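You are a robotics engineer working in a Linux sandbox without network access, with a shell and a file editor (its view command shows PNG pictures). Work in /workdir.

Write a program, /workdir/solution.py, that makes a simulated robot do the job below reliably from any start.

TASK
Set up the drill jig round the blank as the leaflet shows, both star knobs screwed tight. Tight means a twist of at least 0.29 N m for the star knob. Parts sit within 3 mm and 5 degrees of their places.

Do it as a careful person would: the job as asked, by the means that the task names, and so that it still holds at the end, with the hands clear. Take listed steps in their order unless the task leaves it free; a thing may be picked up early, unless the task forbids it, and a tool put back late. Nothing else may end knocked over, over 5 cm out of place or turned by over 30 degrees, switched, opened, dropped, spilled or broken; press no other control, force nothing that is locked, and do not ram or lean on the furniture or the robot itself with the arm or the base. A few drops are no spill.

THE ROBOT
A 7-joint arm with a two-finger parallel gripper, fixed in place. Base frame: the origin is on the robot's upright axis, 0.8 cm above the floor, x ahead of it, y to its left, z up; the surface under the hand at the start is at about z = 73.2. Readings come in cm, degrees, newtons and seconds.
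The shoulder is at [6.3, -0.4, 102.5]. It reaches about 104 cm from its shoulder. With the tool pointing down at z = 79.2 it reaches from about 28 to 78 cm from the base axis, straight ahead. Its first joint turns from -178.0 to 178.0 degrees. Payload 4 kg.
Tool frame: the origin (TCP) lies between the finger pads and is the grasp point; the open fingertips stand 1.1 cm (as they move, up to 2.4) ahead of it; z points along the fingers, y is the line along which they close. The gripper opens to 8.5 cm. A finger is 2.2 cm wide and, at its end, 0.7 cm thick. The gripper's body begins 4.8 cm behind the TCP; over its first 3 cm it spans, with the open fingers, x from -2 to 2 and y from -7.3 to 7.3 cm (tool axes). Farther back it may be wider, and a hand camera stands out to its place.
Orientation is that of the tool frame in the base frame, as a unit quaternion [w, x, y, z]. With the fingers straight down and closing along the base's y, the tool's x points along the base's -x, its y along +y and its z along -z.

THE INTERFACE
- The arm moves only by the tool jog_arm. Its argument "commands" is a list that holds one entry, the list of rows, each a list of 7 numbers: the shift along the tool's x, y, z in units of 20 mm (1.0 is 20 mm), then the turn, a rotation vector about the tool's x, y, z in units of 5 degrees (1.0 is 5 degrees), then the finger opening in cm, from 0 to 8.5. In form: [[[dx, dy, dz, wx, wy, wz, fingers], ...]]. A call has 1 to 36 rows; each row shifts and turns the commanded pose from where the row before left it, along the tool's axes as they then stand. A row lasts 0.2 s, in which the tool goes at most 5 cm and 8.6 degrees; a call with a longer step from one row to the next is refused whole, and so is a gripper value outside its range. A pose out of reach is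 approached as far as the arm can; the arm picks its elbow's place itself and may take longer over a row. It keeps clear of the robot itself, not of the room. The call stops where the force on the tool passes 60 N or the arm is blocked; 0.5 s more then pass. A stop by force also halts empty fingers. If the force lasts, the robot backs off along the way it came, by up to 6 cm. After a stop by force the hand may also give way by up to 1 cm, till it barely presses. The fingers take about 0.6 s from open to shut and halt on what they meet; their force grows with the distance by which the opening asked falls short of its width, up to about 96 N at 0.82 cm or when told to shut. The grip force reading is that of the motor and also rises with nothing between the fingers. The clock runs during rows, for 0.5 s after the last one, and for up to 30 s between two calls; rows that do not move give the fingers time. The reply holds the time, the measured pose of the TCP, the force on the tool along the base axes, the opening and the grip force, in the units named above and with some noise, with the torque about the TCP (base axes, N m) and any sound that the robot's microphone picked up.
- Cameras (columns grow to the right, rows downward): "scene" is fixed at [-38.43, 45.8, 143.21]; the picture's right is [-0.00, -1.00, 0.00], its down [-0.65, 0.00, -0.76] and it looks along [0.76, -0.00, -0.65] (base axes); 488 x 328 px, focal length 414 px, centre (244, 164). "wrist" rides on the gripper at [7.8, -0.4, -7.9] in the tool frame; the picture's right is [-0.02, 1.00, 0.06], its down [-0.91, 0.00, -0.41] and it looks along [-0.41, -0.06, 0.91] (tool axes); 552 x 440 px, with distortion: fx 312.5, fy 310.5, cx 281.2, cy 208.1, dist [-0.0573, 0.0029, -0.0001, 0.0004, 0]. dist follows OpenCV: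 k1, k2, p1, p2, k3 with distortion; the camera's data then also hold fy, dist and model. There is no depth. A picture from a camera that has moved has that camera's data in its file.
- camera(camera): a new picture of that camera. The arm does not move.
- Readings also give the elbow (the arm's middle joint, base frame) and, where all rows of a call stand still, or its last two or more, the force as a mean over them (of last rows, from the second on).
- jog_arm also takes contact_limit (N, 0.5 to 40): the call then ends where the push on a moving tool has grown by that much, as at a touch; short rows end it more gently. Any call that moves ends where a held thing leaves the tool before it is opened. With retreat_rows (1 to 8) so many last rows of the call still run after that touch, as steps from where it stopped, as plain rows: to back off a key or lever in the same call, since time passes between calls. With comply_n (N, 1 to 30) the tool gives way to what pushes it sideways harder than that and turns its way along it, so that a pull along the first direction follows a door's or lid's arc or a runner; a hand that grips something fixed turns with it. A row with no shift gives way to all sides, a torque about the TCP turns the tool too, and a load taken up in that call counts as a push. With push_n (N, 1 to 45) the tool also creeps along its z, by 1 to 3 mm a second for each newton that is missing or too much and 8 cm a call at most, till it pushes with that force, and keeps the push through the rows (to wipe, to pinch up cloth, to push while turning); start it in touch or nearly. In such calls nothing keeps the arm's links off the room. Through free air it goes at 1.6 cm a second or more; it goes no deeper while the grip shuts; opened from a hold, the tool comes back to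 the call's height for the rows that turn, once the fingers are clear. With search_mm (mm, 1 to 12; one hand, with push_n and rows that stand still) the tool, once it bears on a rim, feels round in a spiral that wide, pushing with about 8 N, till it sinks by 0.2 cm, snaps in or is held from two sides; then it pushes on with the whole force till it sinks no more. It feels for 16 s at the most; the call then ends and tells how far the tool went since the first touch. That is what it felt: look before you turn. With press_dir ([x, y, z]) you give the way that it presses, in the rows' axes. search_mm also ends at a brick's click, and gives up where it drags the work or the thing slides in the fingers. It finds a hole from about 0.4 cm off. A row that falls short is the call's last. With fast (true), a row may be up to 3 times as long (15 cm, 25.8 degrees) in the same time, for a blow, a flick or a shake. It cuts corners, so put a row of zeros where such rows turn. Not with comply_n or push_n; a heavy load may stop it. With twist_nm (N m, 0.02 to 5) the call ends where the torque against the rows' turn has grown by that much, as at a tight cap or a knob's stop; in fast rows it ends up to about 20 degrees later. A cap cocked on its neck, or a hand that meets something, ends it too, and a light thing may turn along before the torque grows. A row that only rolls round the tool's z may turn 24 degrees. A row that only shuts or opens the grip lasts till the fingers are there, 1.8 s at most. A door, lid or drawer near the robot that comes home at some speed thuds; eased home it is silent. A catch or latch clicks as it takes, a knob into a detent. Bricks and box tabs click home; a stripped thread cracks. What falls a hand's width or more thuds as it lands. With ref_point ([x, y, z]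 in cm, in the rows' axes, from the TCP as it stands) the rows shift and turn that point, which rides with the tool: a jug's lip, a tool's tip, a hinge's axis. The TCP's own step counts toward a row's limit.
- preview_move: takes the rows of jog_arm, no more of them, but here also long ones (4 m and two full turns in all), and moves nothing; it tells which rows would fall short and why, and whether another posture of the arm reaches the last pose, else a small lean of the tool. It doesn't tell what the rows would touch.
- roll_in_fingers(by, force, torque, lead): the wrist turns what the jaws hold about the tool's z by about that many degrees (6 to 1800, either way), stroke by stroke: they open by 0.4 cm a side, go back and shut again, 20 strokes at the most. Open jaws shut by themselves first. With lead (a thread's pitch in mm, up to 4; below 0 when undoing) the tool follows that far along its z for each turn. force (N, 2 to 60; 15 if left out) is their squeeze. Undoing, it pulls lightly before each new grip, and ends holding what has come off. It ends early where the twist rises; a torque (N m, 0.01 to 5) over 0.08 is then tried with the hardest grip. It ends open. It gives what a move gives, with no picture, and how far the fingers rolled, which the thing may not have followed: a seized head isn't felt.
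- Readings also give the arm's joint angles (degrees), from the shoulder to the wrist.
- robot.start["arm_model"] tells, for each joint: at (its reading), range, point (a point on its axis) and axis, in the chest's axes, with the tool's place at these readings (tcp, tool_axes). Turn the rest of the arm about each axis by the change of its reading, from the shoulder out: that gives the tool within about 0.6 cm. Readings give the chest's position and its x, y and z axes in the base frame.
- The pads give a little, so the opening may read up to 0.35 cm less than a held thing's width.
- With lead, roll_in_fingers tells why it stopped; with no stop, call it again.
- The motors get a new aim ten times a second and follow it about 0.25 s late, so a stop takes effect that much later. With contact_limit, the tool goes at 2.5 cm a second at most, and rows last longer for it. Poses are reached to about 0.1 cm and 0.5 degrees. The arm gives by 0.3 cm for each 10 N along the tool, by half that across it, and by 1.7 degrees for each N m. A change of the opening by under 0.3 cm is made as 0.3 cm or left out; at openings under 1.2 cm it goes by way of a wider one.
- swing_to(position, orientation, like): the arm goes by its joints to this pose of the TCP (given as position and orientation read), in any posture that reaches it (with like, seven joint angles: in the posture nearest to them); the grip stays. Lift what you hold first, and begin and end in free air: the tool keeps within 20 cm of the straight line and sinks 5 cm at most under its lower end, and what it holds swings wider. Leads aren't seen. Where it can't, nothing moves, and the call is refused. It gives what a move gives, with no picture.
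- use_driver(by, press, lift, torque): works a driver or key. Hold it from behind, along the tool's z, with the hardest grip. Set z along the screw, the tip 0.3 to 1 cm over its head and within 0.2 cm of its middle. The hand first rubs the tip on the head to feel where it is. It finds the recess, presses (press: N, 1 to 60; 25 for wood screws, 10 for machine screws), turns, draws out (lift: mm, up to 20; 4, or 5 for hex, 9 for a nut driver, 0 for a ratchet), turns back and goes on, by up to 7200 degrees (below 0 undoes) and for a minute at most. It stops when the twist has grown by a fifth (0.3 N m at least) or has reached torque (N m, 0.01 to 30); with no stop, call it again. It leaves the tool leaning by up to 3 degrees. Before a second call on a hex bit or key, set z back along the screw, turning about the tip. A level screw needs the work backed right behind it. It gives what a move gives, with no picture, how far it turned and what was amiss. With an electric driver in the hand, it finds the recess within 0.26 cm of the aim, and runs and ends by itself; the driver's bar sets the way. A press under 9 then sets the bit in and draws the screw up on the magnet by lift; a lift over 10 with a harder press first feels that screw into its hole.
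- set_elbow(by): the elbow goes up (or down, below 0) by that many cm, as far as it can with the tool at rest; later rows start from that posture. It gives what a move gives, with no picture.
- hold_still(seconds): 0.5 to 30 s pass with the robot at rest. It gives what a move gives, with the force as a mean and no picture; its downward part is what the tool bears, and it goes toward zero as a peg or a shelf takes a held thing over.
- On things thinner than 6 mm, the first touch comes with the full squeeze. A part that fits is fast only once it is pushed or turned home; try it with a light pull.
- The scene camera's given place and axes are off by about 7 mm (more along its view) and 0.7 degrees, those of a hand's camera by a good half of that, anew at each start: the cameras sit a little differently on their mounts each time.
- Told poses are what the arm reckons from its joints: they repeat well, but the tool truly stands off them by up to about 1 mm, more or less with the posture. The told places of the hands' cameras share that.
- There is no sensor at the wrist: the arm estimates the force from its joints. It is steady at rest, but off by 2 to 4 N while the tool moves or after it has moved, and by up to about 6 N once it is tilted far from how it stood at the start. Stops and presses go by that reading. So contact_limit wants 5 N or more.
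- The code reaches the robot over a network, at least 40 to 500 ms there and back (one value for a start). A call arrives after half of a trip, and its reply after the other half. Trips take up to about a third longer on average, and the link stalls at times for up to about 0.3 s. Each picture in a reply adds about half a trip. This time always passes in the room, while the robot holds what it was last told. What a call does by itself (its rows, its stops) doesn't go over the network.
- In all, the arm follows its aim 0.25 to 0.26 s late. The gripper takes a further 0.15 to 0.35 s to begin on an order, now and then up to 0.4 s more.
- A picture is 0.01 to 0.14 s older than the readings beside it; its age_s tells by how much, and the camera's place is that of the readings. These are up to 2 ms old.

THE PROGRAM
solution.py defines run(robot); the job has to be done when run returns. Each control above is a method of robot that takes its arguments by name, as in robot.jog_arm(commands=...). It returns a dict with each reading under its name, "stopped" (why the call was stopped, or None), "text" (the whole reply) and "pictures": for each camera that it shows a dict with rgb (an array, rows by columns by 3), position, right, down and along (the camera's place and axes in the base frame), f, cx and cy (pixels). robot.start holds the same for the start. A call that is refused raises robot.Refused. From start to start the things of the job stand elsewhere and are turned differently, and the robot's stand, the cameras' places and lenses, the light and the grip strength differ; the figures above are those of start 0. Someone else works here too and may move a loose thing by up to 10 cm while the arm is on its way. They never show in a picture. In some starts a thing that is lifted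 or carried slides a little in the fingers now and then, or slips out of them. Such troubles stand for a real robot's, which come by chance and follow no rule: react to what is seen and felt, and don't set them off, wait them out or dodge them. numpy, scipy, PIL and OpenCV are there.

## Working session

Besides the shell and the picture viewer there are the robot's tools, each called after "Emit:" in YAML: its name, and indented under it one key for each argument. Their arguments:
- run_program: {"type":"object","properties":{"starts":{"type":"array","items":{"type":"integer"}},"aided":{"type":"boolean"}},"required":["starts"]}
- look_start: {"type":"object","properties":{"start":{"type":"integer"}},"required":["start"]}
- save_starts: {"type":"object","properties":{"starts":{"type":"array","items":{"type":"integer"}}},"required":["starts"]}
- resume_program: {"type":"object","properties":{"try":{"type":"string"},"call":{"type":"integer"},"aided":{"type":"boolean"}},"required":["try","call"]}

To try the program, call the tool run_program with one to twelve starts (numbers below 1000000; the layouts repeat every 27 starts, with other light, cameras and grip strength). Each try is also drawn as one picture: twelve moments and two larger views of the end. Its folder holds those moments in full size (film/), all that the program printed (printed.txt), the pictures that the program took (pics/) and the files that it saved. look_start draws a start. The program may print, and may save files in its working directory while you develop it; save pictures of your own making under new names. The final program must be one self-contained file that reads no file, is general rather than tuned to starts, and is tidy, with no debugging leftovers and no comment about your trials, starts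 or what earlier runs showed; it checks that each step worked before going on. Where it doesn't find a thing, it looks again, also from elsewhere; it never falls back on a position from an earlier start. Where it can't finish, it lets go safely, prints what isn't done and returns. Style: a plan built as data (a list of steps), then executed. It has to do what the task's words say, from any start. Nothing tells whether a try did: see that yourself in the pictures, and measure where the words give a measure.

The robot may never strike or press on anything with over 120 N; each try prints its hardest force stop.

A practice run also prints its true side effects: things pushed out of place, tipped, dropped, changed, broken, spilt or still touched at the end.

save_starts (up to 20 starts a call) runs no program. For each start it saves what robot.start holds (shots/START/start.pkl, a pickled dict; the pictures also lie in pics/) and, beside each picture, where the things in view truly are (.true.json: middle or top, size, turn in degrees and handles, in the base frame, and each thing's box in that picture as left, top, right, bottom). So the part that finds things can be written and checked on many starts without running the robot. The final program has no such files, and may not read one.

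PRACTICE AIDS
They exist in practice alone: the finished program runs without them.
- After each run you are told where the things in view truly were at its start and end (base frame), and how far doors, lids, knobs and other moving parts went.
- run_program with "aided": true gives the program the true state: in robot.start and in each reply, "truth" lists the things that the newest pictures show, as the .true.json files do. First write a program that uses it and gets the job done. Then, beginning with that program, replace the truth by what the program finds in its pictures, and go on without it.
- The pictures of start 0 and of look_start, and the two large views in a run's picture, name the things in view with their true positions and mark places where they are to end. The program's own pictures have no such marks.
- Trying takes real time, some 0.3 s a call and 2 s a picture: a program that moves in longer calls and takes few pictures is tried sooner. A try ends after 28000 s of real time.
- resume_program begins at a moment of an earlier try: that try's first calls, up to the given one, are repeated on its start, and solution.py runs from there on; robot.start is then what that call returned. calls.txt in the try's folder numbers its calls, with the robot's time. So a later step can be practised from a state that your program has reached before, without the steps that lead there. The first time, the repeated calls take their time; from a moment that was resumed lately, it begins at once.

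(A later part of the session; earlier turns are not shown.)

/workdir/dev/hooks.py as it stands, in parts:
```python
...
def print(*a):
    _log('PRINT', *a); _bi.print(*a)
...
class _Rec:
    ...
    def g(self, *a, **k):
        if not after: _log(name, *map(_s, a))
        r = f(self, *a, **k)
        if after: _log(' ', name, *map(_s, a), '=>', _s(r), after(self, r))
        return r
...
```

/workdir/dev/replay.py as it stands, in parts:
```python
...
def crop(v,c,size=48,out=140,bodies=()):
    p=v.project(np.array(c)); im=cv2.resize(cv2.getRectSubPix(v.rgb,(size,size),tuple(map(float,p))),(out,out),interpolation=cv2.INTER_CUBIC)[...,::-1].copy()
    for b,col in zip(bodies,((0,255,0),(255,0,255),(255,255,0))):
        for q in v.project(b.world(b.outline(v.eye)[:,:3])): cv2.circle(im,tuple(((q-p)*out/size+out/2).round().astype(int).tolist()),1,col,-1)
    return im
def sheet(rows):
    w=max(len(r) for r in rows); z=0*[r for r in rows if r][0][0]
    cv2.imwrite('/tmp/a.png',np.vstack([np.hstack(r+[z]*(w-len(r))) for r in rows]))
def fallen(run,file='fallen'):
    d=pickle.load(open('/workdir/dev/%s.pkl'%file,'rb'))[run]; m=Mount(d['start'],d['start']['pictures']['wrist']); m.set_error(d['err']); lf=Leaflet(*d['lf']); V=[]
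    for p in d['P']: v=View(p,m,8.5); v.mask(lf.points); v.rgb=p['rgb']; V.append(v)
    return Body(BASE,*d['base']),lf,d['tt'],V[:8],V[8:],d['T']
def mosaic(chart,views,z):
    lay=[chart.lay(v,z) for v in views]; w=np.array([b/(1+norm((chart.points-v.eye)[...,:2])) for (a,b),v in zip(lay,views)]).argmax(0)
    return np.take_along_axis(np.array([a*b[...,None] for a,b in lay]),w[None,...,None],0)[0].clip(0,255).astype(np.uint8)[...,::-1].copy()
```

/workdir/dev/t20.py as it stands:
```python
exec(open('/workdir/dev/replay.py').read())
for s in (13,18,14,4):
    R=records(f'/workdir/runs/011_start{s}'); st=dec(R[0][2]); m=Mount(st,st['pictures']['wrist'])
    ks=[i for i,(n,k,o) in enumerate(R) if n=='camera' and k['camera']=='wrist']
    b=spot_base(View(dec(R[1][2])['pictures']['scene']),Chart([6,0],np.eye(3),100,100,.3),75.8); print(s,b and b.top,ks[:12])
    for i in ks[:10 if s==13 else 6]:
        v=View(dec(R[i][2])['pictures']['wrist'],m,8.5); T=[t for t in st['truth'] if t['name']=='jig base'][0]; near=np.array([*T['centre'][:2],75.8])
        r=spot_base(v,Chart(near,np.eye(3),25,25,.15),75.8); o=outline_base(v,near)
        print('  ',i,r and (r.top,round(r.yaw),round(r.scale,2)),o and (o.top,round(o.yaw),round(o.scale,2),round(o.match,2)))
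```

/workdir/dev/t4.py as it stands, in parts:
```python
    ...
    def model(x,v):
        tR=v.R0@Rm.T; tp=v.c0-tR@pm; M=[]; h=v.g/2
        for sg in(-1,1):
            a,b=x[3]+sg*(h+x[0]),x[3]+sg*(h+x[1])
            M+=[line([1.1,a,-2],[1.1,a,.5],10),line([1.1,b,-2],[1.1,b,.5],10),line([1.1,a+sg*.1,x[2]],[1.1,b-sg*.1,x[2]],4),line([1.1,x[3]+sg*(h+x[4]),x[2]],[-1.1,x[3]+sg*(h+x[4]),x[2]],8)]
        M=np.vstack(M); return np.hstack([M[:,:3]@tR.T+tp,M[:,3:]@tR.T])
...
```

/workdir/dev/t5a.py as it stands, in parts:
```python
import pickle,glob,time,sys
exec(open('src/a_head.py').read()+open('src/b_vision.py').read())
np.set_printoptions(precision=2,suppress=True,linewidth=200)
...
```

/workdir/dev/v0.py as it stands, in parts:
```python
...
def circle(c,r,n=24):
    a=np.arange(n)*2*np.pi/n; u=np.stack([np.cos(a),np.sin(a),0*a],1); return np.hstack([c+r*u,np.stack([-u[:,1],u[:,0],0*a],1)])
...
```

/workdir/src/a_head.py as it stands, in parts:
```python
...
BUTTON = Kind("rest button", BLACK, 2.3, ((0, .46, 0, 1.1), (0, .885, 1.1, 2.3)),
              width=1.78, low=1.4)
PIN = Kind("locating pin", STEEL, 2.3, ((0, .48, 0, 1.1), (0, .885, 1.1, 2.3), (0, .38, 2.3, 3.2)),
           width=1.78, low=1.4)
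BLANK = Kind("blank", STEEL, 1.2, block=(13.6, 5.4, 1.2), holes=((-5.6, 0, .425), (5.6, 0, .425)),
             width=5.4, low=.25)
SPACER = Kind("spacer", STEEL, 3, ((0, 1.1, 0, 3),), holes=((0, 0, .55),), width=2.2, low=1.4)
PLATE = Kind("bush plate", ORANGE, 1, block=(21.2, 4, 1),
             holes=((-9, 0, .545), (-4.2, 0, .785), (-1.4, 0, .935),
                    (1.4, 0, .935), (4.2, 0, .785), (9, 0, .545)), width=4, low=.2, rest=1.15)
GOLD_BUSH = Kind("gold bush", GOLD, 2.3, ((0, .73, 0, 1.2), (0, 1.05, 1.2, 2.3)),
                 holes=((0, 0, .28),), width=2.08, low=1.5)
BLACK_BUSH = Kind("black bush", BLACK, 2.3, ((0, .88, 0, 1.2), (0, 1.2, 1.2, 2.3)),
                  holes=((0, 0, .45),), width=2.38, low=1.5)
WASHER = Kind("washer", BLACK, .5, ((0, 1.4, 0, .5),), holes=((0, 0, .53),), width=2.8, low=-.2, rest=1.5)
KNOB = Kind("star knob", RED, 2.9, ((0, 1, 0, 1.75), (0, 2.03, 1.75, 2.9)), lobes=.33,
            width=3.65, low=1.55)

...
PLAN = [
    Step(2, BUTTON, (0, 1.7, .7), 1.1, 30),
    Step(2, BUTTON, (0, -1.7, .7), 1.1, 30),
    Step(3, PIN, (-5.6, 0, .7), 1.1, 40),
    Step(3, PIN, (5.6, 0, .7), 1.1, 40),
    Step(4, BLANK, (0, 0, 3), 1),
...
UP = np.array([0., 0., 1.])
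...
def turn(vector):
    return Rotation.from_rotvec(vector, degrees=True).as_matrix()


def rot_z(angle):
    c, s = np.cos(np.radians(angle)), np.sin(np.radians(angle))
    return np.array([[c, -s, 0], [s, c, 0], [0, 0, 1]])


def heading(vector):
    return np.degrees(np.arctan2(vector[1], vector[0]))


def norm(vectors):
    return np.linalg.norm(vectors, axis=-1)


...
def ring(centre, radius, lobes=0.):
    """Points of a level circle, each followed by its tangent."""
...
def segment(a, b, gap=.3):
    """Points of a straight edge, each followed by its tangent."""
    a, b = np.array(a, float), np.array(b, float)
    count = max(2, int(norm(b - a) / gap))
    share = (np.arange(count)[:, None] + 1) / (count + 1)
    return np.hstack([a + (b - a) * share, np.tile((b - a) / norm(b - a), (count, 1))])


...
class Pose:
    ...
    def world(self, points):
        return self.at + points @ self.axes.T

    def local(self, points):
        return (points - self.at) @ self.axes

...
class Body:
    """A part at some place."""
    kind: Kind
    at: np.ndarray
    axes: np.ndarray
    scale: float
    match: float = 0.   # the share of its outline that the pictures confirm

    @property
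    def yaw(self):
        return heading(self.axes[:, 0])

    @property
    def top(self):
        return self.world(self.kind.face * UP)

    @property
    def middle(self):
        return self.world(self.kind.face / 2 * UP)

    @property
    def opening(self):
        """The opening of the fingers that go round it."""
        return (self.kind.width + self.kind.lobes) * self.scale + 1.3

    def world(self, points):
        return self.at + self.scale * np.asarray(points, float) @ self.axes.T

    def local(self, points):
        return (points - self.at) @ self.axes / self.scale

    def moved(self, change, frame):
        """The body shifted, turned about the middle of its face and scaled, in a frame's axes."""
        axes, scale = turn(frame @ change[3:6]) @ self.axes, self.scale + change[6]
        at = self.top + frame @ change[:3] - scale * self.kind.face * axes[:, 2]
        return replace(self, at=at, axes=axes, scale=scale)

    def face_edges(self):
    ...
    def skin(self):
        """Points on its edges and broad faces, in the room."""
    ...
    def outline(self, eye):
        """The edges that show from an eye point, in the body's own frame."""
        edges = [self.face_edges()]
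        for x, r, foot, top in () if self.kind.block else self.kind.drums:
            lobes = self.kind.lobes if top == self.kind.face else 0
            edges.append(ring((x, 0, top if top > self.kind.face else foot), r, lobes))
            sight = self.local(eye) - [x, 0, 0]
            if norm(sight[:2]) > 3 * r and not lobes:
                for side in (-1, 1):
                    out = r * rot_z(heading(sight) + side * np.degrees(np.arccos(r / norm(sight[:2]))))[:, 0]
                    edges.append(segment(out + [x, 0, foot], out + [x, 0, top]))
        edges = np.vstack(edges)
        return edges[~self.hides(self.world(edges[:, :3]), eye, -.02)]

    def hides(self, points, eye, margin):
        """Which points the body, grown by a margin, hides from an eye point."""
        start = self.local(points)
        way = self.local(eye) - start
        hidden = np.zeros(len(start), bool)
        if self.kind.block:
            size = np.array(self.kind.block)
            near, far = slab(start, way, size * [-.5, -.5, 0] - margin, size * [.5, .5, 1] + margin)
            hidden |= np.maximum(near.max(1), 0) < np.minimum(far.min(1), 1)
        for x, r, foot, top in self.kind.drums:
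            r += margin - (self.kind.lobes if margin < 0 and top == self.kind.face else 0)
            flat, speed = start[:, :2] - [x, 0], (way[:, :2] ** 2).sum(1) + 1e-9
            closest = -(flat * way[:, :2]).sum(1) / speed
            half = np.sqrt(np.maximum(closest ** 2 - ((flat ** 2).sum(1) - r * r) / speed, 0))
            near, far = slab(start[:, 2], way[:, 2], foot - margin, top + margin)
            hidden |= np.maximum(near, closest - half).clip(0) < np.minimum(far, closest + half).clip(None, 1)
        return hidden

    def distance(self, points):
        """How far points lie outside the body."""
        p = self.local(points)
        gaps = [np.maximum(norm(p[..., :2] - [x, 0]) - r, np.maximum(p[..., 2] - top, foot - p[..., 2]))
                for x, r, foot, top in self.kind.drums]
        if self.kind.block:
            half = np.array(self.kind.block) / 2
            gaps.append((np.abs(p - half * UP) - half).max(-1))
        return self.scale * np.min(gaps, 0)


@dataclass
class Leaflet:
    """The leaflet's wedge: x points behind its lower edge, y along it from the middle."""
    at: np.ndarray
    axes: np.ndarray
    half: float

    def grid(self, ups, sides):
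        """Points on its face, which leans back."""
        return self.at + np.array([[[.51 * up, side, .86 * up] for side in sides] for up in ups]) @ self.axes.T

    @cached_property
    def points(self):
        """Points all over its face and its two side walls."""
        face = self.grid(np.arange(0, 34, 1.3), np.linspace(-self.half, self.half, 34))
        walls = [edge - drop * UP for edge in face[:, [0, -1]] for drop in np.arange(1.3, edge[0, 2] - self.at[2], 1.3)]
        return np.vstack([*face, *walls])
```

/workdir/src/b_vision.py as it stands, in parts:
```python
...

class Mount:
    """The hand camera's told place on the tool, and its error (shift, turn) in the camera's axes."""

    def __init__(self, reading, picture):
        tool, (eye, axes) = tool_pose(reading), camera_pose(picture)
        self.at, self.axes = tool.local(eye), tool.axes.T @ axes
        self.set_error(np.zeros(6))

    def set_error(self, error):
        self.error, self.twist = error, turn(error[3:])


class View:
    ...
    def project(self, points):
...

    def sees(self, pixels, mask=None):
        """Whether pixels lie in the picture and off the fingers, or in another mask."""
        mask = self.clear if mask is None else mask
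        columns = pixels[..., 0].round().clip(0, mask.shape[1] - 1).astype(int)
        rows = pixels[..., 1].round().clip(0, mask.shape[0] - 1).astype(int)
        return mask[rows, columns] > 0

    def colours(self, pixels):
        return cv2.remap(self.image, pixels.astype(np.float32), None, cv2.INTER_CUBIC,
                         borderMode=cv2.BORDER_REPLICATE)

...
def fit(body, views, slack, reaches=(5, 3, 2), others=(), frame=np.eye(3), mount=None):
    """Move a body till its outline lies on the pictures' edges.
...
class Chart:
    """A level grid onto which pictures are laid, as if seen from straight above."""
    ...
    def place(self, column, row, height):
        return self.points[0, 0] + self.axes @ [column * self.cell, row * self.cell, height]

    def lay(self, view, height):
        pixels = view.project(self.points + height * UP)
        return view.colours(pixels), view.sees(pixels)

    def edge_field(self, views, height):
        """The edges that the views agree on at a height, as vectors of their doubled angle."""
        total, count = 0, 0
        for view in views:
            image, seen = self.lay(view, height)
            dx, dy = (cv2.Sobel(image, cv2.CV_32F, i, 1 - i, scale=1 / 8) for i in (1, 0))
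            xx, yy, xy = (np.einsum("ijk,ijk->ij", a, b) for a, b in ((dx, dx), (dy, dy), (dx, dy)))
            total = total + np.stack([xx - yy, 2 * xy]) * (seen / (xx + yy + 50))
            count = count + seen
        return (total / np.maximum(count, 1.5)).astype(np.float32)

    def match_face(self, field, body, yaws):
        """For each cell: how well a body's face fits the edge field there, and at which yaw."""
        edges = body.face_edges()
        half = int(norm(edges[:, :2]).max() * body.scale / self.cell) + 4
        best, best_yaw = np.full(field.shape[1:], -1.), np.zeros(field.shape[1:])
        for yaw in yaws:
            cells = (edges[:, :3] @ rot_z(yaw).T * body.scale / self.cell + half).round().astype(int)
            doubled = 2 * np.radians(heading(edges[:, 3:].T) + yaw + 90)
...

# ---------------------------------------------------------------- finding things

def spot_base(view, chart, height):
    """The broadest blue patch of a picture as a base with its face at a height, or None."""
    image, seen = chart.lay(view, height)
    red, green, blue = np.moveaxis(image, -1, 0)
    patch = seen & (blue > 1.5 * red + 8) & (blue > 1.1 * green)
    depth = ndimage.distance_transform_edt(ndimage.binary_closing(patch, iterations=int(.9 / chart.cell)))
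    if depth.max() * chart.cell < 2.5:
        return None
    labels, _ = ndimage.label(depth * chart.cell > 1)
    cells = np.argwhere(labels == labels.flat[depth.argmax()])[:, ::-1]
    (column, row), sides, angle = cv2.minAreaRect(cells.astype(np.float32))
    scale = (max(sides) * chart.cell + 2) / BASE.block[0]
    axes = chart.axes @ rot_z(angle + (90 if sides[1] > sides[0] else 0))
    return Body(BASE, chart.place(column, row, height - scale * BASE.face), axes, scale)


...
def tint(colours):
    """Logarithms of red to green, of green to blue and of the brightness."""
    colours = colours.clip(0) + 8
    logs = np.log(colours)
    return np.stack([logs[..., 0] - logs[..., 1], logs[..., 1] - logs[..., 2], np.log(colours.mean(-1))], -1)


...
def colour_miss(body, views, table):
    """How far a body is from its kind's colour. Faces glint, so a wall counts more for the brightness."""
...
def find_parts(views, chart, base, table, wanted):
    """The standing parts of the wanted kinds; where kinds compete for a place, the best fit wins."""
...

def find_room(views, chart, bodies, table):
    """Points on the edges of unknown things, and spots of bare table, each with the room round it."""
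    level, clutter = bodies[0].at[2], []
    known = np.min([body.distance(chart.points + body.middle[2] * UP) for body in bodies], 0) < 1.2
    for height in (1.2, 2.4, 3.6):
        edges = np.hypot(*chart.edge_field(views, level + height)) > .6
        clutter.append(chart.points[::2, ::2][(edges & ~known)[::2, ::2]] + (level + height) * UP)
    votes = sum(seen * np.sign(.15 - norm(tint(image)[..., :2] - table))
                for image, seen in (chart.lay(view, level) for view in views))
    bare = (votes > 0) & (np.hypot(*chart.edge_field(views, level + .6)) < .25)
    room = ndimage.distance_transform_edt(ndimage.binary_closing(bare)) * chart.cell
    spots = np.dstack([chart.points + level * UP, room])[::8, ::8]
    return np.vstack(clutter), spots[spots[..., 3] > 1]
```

View /tmp/a.png

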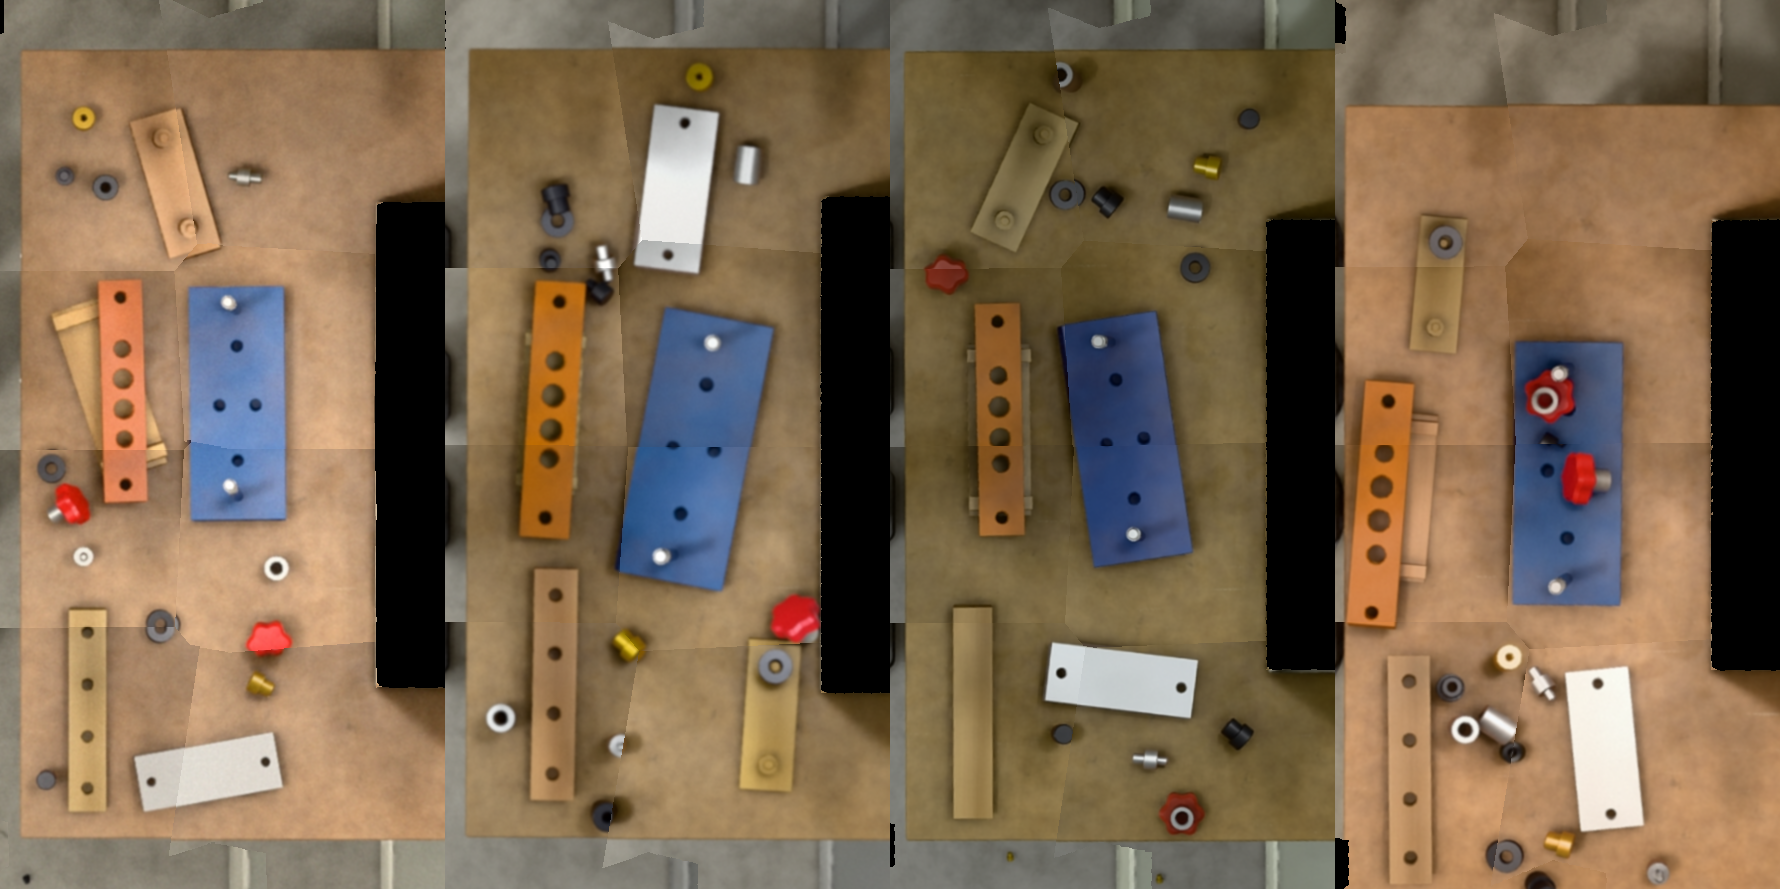

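```bash
cd /workdir && python3 - <<'E'
p='src/a_head.py'; s=open(p).read()
s=s.replace('''        edges = [self.face_edges()]
        for x, r, foot, top in () if self.kind.block else self.kind.drums:
''','''        edges = [self.face_edges()]
        if not self.kind.block:
            edges += [ring((0, 0, 0), r) for _, _, r in self.kind.holes]
        for x, r, foot, top in () if self.kind.block else self.kind.drums:
''')
s=s.replace('''        return self.scale * np.min(gaps, 0)
''','''        return self.scale * np.min(gaps, 0)

    def cuts(self, other):
        """Whether another body lies partly inside this one, other than in a hole."""
        points = other.skin()
        inside = self.distance(points) < -.35
        for x, y, r in self.kind.holes:
            inside &= norm(self.local(points)[:, :2] - [x, y]) > r + .2
        return inside.sum() > 3
''')
s=s.replace('''    @property
    def top(self):''','''    @property
    def tip(self):
        """Its angle from upright."""
        return np.degrees(np.arccos(self.axes[2, 2].clip(-1, 1)))

    @property
    def size(self):
        """How far it reaches from its middle."""
        return norm(self.skin() - self.middle).max()

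    @property
    def top(self):''')
s=s.replace('''    def moved(self, change, frame):''','''    def posed(self, middle, axes):
        return replace(self, at=middle - self.scale * self.kind.face / 2 * axes[:, 2], axes=axes)

    def moved(self, change, frame):''')
s=s.replace("width=3.65, low=1.55)","width=3.96, low=1.55)").replace("return (self.kind.width + self.kind.lobes) * self.scale + 1.3","return self.kind.width * self.scale + 1.3")
open(p,'w').write(s)
p='src/b_vision.py'; s=open(p).read()
s=s.replace('''    red, green, blue = np.moveaxis(image, -1, 0)
    patch = seen & (blue > 1.5 * red + 8) & (blue > 1.1 * green)
    depth =''','''    blueness = -tint(image)[..., :2].sum(-1) * seen
    deepest = ndimage.uniform_filter(blueness, int(5 / chart.cell)).max()
    patch = blueness > max(.1, .35 * deepest)
    depth =''')
s=s.replace('''def find_room(''','''def attitudes(kind):
    """Attitudes that sample the ways in which a part may have come to rest."""
    if kind.block:
        return Rotation.from_euler("ZYX", list(product(range(0, 180, 6), range(-28, 29, 14), (-25, 0, 25))), True).as_matrix()
    return [rot_z(yaw) @ turn([0, tip, 0]) @ rot_z(spin)
            for tip in range(0, 181 if len(kind.drums) > 1 else 91, 18)
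            for yaw in np.linspace(0, 360, int(1 + 20 * np.sin(np.radians(tip))), endpoint=False)
            for spin in ((0, 30) if kind.lobes else (0,))]


def match_attitudes(model, centre, spots, views):
    """For each attitude of a part, the spot round a centre where its outline fits the views best."""
    fields, found = [], []
    for view in views:
        origin, zoom = view.project(centre), (2.5 if model.kind.block else 7) * norm(view.eye - centre) / view.focal[0]
        cells = (zoom * (view.project(spots) - origin)).round().astype(int)
        half = np.abs(cells).max() + 40
        warp = np.column_stack([zoom * np.eye(2), half - zoom * origin])
        field = [cv2.warpAffine(cv2.GaussianBlur(plane, (0, 0), .5 / zoom), warp, (2 * half + 1,) * 2) for plane in view.edges]
        fields.append((view, origin, zoom, field, (cells[:, 1] + half, cells[:, 0] + half)))
    count = np.maximum(sum(view.sees(view.project(spots)) for view in views), 2)
    for axes in attitudes(model.kind):
        body, score = model.posed(centre, axes), 0
        for view, origin, zoom, field, cells in fields:
            edges = body.outline(view.eye)
            pixels, ahead = (view.project(body.world(edges[:, :3] + step * edges[:, 3:])) for step in (0, .01))
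            score = score + correlate(field, zoom * (pixels - origin), ahead - pixels)[cells]
        score = score / count * (spots[:, 2] + body.skin()[:, 2].min() - centre[2] > model.at[2] - .4)
        found.append(replace(body.posed(spots[score.argmax()], axes), match=score.max()))
    return found


def find_fallen(model, centre, extent, views, table, others, tries):
    """The best fit of a part in any attitude within a box; the model stands on the table."""
    spots = centre + np.array(list(product(*(np.arange(-half, half + .01, .25) for half in extent))))
    spots = spots[np.min([other.distance(spots) for other in others], 0) > -.3]
    best = replace(model, match=0.)
    for body in sorted(match_attitudes(model, centre, spots, views), key=lambda body: -body.match)[:tries]:
        if body.match > .3:
            spin = 12 if body.kind.block or body.kind.lobes else 0
            body = fit(body, views, [.5, .5, .5, 12, 12, spin], (10, 6, 3, 2) if body.kind.block else (4, 3, 2), others, body.axes)
            body.match -= .6 * colour_miss(body, views, table)
            if body.match > best.match and body.skin()[:, 2].min() > model.at[2] - .5 and not any(o.cuts(body) for o in others):
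                best = body
    return best


def find_room(''')
old=s[s.index('    def edge_field(self'):s.index('# ---------------------------------------------------------------- finding things')]
new='''    def edge_field(self, views, height):
        """The edges that the views agree on at a height."""
        laid = [self.lay(view, height) for view in views]
        count = np.maximum(sum(seen for _, seen in laid), 1.5)
        return (sum(edge_vectors(image) * seen for image, seen in laid) / count).astype(np.float32)

    def match_face(self, field, body, yaws):
        """For each cell: how well a body's face fits the edge field there, and at which yaw."""
        edges = body.face_edges() * body.scale / self.cell
        best, best_yaw = np.full(field.shape[1:], -1.), np.zeros(field.shape[1:])
        for yaw in yaws:
            score = correlate(field, edges[:, :3] @ rot_z(yaw)[:2].T, edges[:, 3:] @ rot_z(yaw)[:2].T)
            best_yaw[score > best] = yaw + heading(self.axes[:, 0])
            best = np.maximum(best, score)
        return best, best_yaw


'''
s=s.replace(old,new)
s=s.replace('''class Mount:''','''def edge_vectors(image):
    """A picture's edges as vectors of their doubled angle, up to 1 long."""
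    dx, dy = (cv2.Sobel(image, cv2.CV_32F, i, 1 - i, scale=1 / 8) for i in (1, 0))
    xx, yy, xy = (np.einsum("ijk,ijk->ij", a, b) for a, b in ((dx, dx), (dy, dy), (dx, dy)))
    return np.stack([xx - yy, 2 * xy]) / (xx + yy + 50)


def correlate(field, offsets, tangents):
    """For each cell of a field of edge vectors: how well an outline round it fits."""
    half = int(np.abs(offsets).max()) + 1
    columns, rows = (offsets + half).round().astype(int).T
    doubled, score = 2 * np.radians(heading(tangents.T) + 90), 0
    for plane, values in zip(field, (np.cos(doubled), np.sin(doubled))):
        kernel = np.zeros((2 * half + 1,) * 2, np.float32)
        np.add.at(kernel, (rows, columns), values / len(offsets))
        score = score + cv2.filter2D(plane, -1, kernel, borderType=cv2.BORDER_CONSTANT)
    return score


class Mount:''')
s=s.replace('''    @property
    def eye(self):''','''    @cached_property
    def edges(self):
        return edge_vectors(self.image) * self.clear

    @property
    def eye(self):''')
open(p,'w').write(s)
E
python3 dev/t20.py | sed 's/np.float64//g;s/array//g' | grep -c None
cat > dev/t23.py <<'E'
exec(open('/workdir/dev/replay.py').read())
cv2.setNumThreads(1)
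rows=[]
for run in sys.argv[2:]:
    base,lf,tt,V,C,T=fallen(run)
    chart=Chart(lf.at-10*lf.axes[:,0],lf.axes,30,46,.12)
    others=[base]+find_parts(V,chart,base,tt,[BLANK,PLATE])
    for kind in (BUTTON,PIN,SPACER,GOLD_BUSH,BLACK_BUSH,WASHER,KNOB):
        t0=time.time(); model=replace(base,kind=kind); F=[]
        for d,sd in product((-26,-16,-6),range(-35,36,10)):
            c=lf.at+lf.axes@[d,sd,1.4]; vs=sorted([v for v in V if v.sees(v.project(c))],key=lambda v:norm(v.eye-c))[:3]
            F.append(find_fallen(model,c,(5.5,5.5,2),vs,tt,others,5))
        F.sort(key=lambda b:-b.match); G=[]
        for b in F:
            if all(norm(b.middle-g.middle)>1 for g in G): G.append(b)
        row=[]
        for b in G[:4]:
            v=min(V,key=lambda v:norm(v.eye-b.middle)); im=crop(v,b.middle,56,130,[b]); cv2.putText(im,'%.2f t%.0f z%.1f'%(b.match,b.tip,b.skin()[:,2].min()-base.at[2]),(1,11),0,.4,(255,255,255),1); cv2.putText(im,'c%.2f'%colour_miss(b,[v],tt),(1,126),0,.4,(255,255,255),1); row.append(im)
        rows.append(row)
    print(run,time.time()-t0)
n=len(rows)//7; sheet([sum((rows[i+7*j] for j in range(n)),[]) for i in range(7)]); os.rename('/tmp/a.png',sys.argv[1])
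E
export OMP_NUM_THREADS=1 OPENBLAS_NUM_THREADS=1; (python3 dev/t23.py /tmp/b1.png 011/0 011/1 & python3 dev/t23.py /tmp/b2.png 011/9 011/17; wait); python3 -c "
import cv2,numpy as np; cv2.imwrite('/tmp/a.png',np.hstack([cv2.imread('/tmp/b1.png'),cv2.imread('/tmp/b2.png')]))"
```

```text
2
Still running in the background as job /tmp/bash_jobs.1000/99dc22b19f34 (pid 4059).
```

View /tmp/a.png

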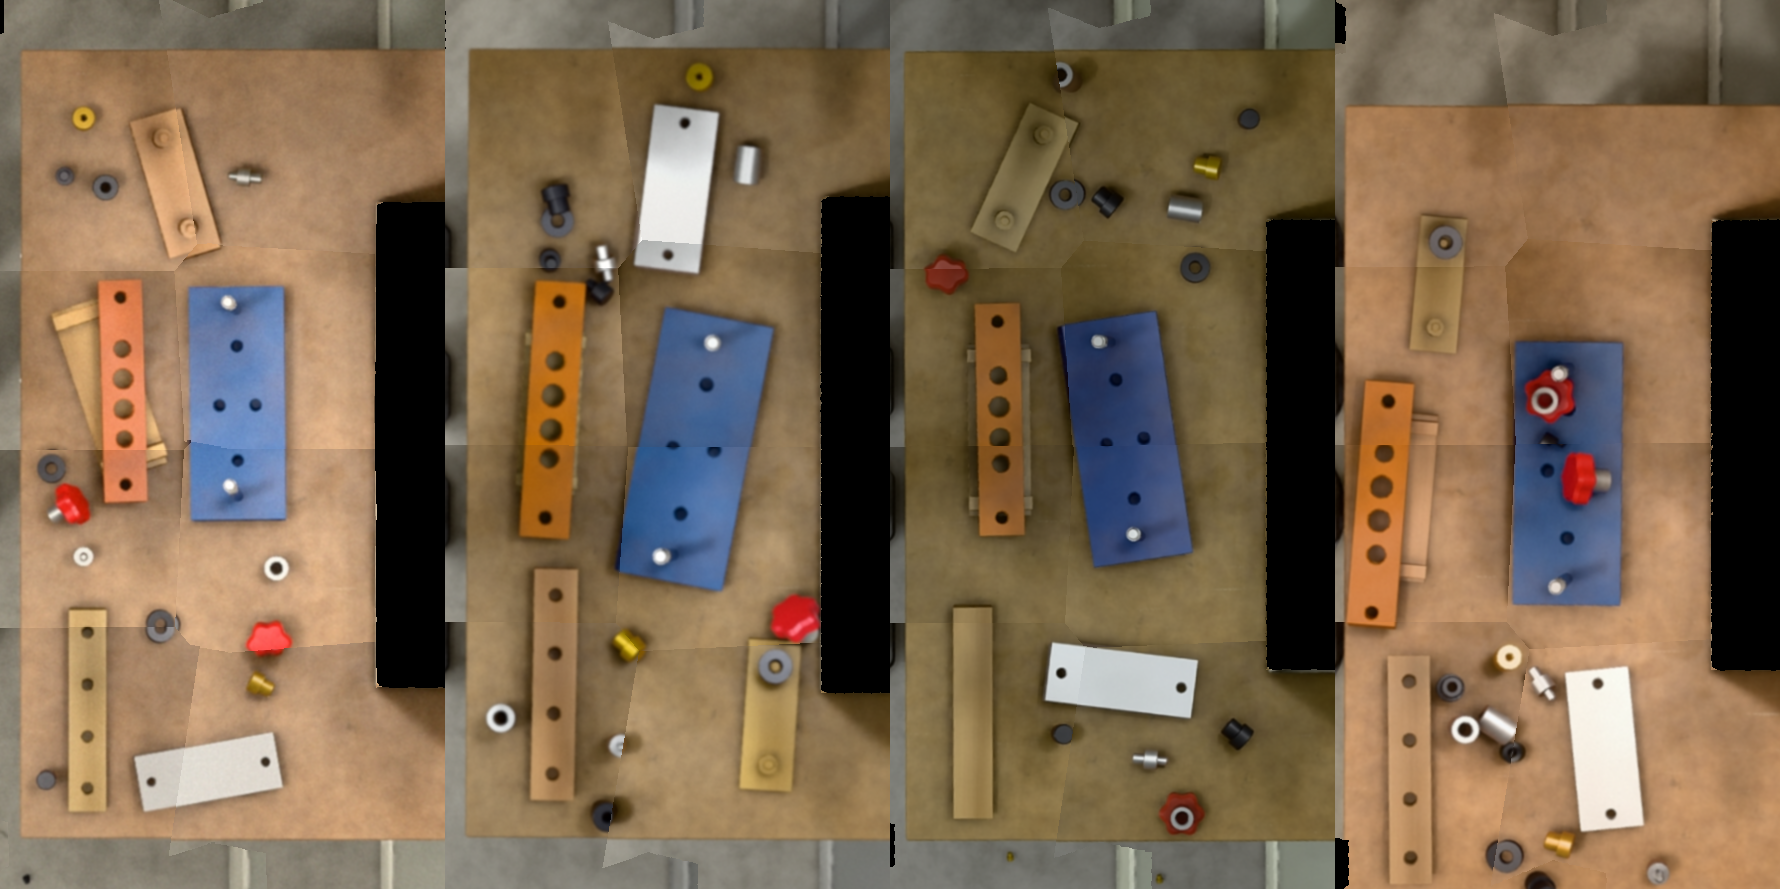

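```bash
cat /tmp/bash_jobs.1000/99dc22b19f34/std{out,err} | tail
```

```text
2
011/0 84.2835578918457
011/1 104.9644033908844
011/9 79.48673462867737
011/17 103.857666015625
```

View /tmp/a.png

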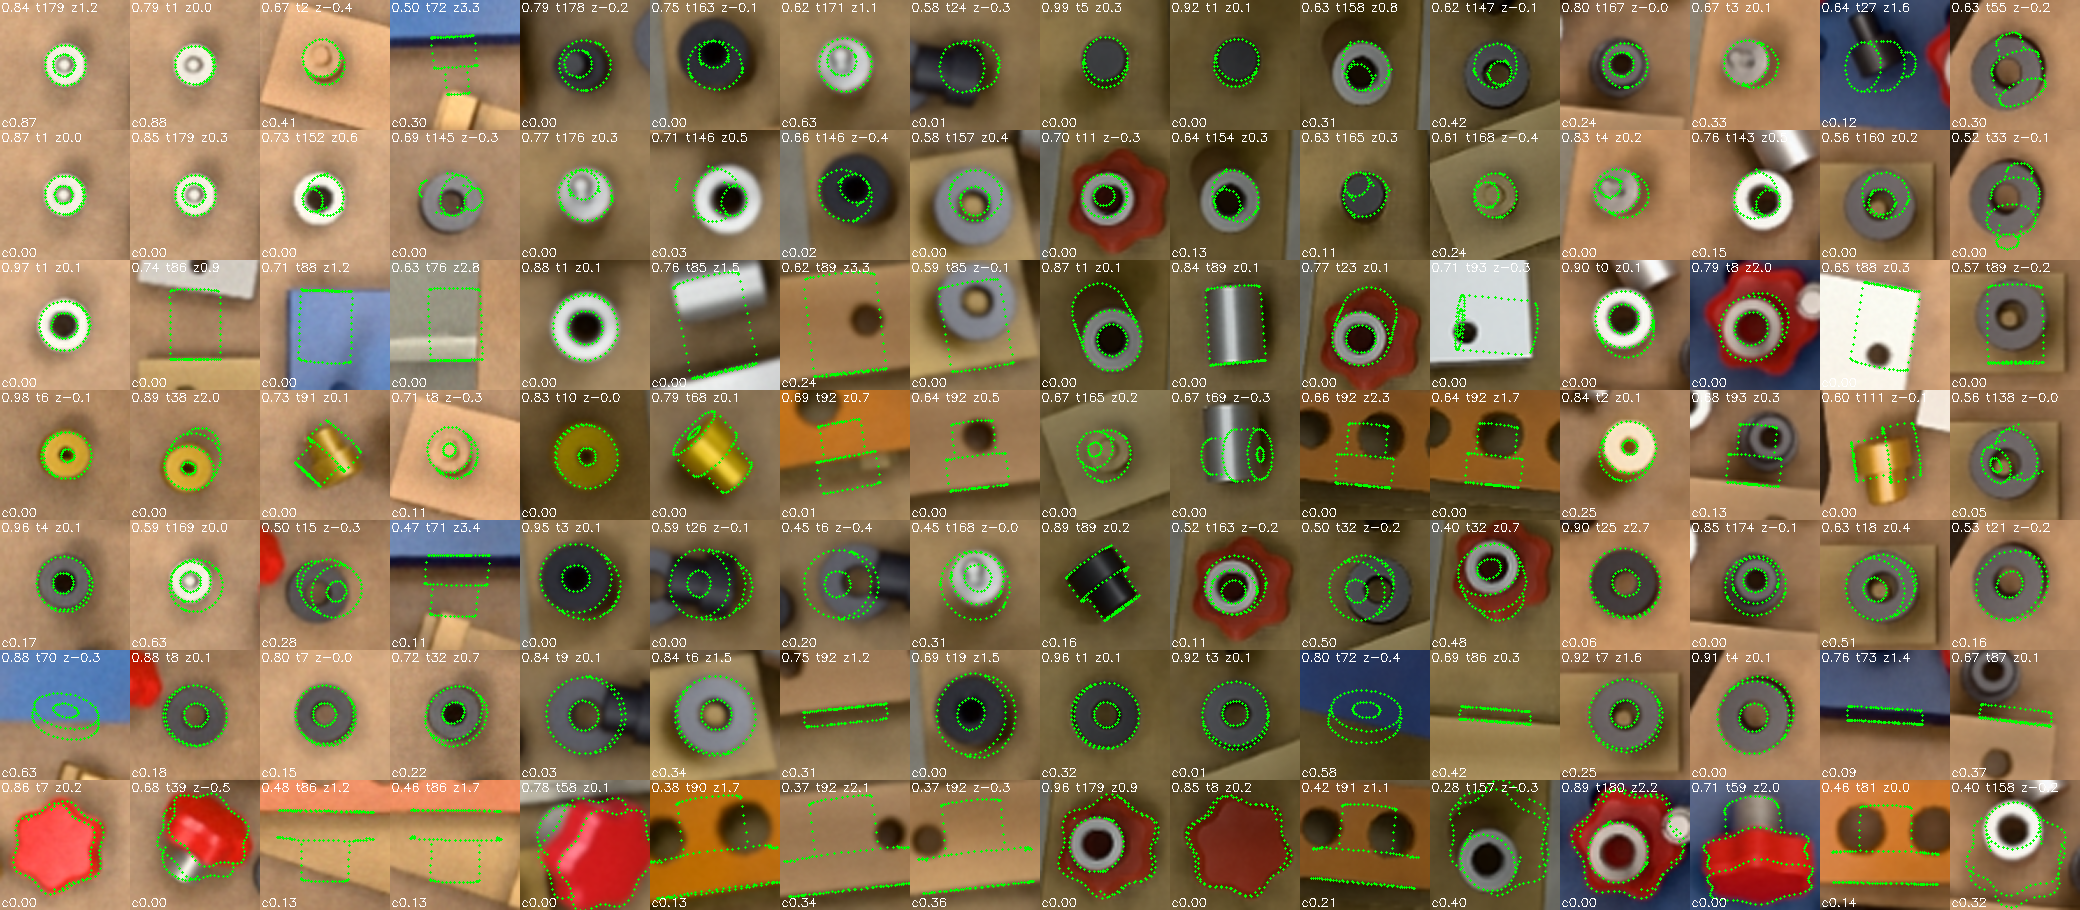

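```bash
cd /workdir && python3 - <<'E'
p='src/a_head.py'; s=open(p).read()
old=s[s.index("                    edges.append(segment(out + [x, 0, foot]"):s.index('    def hides(')]
new='''                    edges.append(segment(out + [x, 0, foot], out + [x, 0, top], .2))
        edges = np.vstack(edges)
        rays = self.local(eye) - edges[:, :3]
        spread = np.diff(np.cumsum(norm(np.cross(rays, edges[:, 3:])) / norm(rays)).round(), prepend=0) > 0
        return edges[spread & ~self.hides(self.world(edges[:, :3]), eye, -.02)]

'''
s=s.replace(old,new); open(p,'w').write(s)
p='src/b_vision.py'; s=open(p).read()
s=s.replace('''def attitudes(kind):''','''def spot_colour(model, views, chart, bodies, table, border):
    """The places over the table, best first, where a kind's colour shows and no known thing explains it."""
    kind, shares = model.kind, []
    for view in views:
        tints, inside = tint(view.image), np.zeros_like(view.clear)
        cv2.fillPoly(inside, [view.project(border).round().astype(np.int32)], 1)
        for body in bodies:
            pieces = [body.world(np.vstack([ring((x, 0, z), r + .4)[:, :3] for z in (foot, top + .3)]))
                      for x, r, foot, top in body.kind.drums]
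            for piece in pieces + ([body.skin()] if body.kind.tints == kind.tints else []):
                cv2.fillConvexPoly(inside, cv2.convexHull(view.project(piece).round().astype(np.int32)), 0)
        bare = norm(tints[..., :2] - table) < .22
        tints[..., 2] -= np.median(tints[..., 2][bare])
        alike = norm(tints - tints.clip(*np.transpose(kind.tints))) < .08
        blur = .4 * model.size * view.focal[0] / (view.eye[2] - model.at[2])
        shares.append(cv2.GaussianBlur(np.float32(alike & ~bare) * inside * view.clear, (0, 0), blur))
    spots = np.array([chart.points[::3, ::3] + (model.at[2] + height) * UP for height in np.arange(.5, 8.1, .75)])
    total = count = 0
    for view, share in zip(views, shares):
        pixels = view.project(spots)
        total, count = total + view.sees(pixels) * lookup(share, pixels), count + view.sees(pixels)
    score = total / np.maximum(count, 2)
    peaks = (score == ndimage.maximum_filter(score, (23, 9, 9))) & (score > .03)
    return spots[peaks][np.argsort(-score[peaks])], np.sort(score[peaks])[::-1]


def attitudes(kind):''')
old=s[s.index("    def sees(self"):s.index('    def colours(')]
new='''    def sees(self, pixels):
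        """Whether pixels lie in the picture and are not masked."""
        return lookup(self.clear, pixels) > 0

'''
s=s.replace(old,new)
s=s.replace('''def edge_vectors(''','''def lookup(plane, pixels):
    columns, rows = (pixels[..., i].round().clip(0, plane.shape[1 - i] - 1).astype(int) for i in (0, 1))
    return plane[rows, columns]


def edge_vectors(''')
s=s.replace('''def find_room(''','''def find_border(views, chart, level, table):
    """Points all along the table's edge."""
    votes = sum(seen * np.sign(.15 - norm(tint(image)[..., :2] - table))
                for image, seen in (chart.lay(view, level) for view in views))
    labels, _ = ndimage.label(ndimage.binary_opening(votes > 0, iterations=3))
    cells = np.argwhere((labels > 0) & (np.bincount(labels.ravel())[labels] > 100 / chart.cell ** 2))
    corners = [chart.place(*cell, level) for cell in cv2.boxPoints(cv2.minAreaRect(np.float32(cells[:, ::-1])))]
    return np.vstack([np.linspace(corners[i - 1], corners[i], 30) for i in range(4)])


def find_room(''')
open(p,'w').write(s)
E
cat > dev/t24.py <<'E'
exec(open('/workdir/dev/replay.py').read())
cv2.setNumThreads(1); ims=[]
for run in sys.argv[2:]:
    base,lf,tt,V,C,T=fallen(run)
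    chart=Chart(lf.at-10*lf.axes[:,0],lf.axes,30,46,.12); show=Chart(lf.at-14*lf.axes[:,0],lf.axes,20,44,.1); im=mosaic(show,V,base.at[2]+1.2)
    c=lambda p:tuple((((p-show.points[0,0])@show.axes)[:2]/show.cell).round().astype(int).tolist())
    F=[b for b in find_parts(V,chart,base,tt,[s.kind for s in PLAN])]; border=find_border(V,chart,base.at[2],tt)
    for p in border: cv2.circle(im,c(p),2,(255,255,0),-1)
    for b in F: cv2.putText(im,'%s%.0f'%(b.kind.name.split()[-1][:3],100*b.match),c(b.at),0,.4,(0,255,0),1)
    for kind,col in ((BUTTON,(255,0,255)),(PIN,(255,255,0)),(GOLD_BUSH,(0,255,255)),(KNOB,(255,255,255))):
        t0=time.time(); P,S=spot_colour(replace(base,kind=kind),V,chart,[base]+F,tt,border)
        for p,s in zip(P[:6],S): cv2.circle(im,c(p),14,col,1); cv2.putText(im,'%.0f z%.0f'%(100*s,p[2]-base.at[2]),tuple(np.add(c(p),(14,-6 if kind is PIN else 10)).tolist()),0,.42,col,1)
    print(run,time.time()-t0); ims.append(im)
cv2.imwrite(sys.argv[1],np.hstack(ims))
E
cat > dev/par.sh <<'E'
#!/bin/bash
# par.sh script "args1" "args2" [v]: two halves at once, joined in /tmp/a.png
export OMP_NUM_THREADS=1 OPENBLAS_NUM_THREADS=1; python3 $1 /tmp/b1.png $2 & python3 $1 /tmp/b2.png $3; wait
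python3 -c "
import cv2,numpy as np
a,b=cv2.imread('/tmp/b1.png'),cv2.imread('/tmp/b2.png'); ax=0 if '$4' else 1; n=max(a.shape[1-ax],b.shape[1-ax])
a,b=[np.pad(i,[(0,(n-i.shape[k])*(k!=ax)) for k in (0,1)]+[(0,0)]) for i in (a,b)]; cv2.imwrite('/tmp/a.png',np.concatenate([a,b],ax))"
E
chmod +x dev/par.sh; dev/par.sh dev/t24.py "011/0 011/1" "011/9 011/17 010/8"
```

```text
011/0 0.45524168014526367
011/1 0.3989827632904053
011/9 0.4305582046508789
011/17 0.39801740646362305
010/8 0.417827844619751
```

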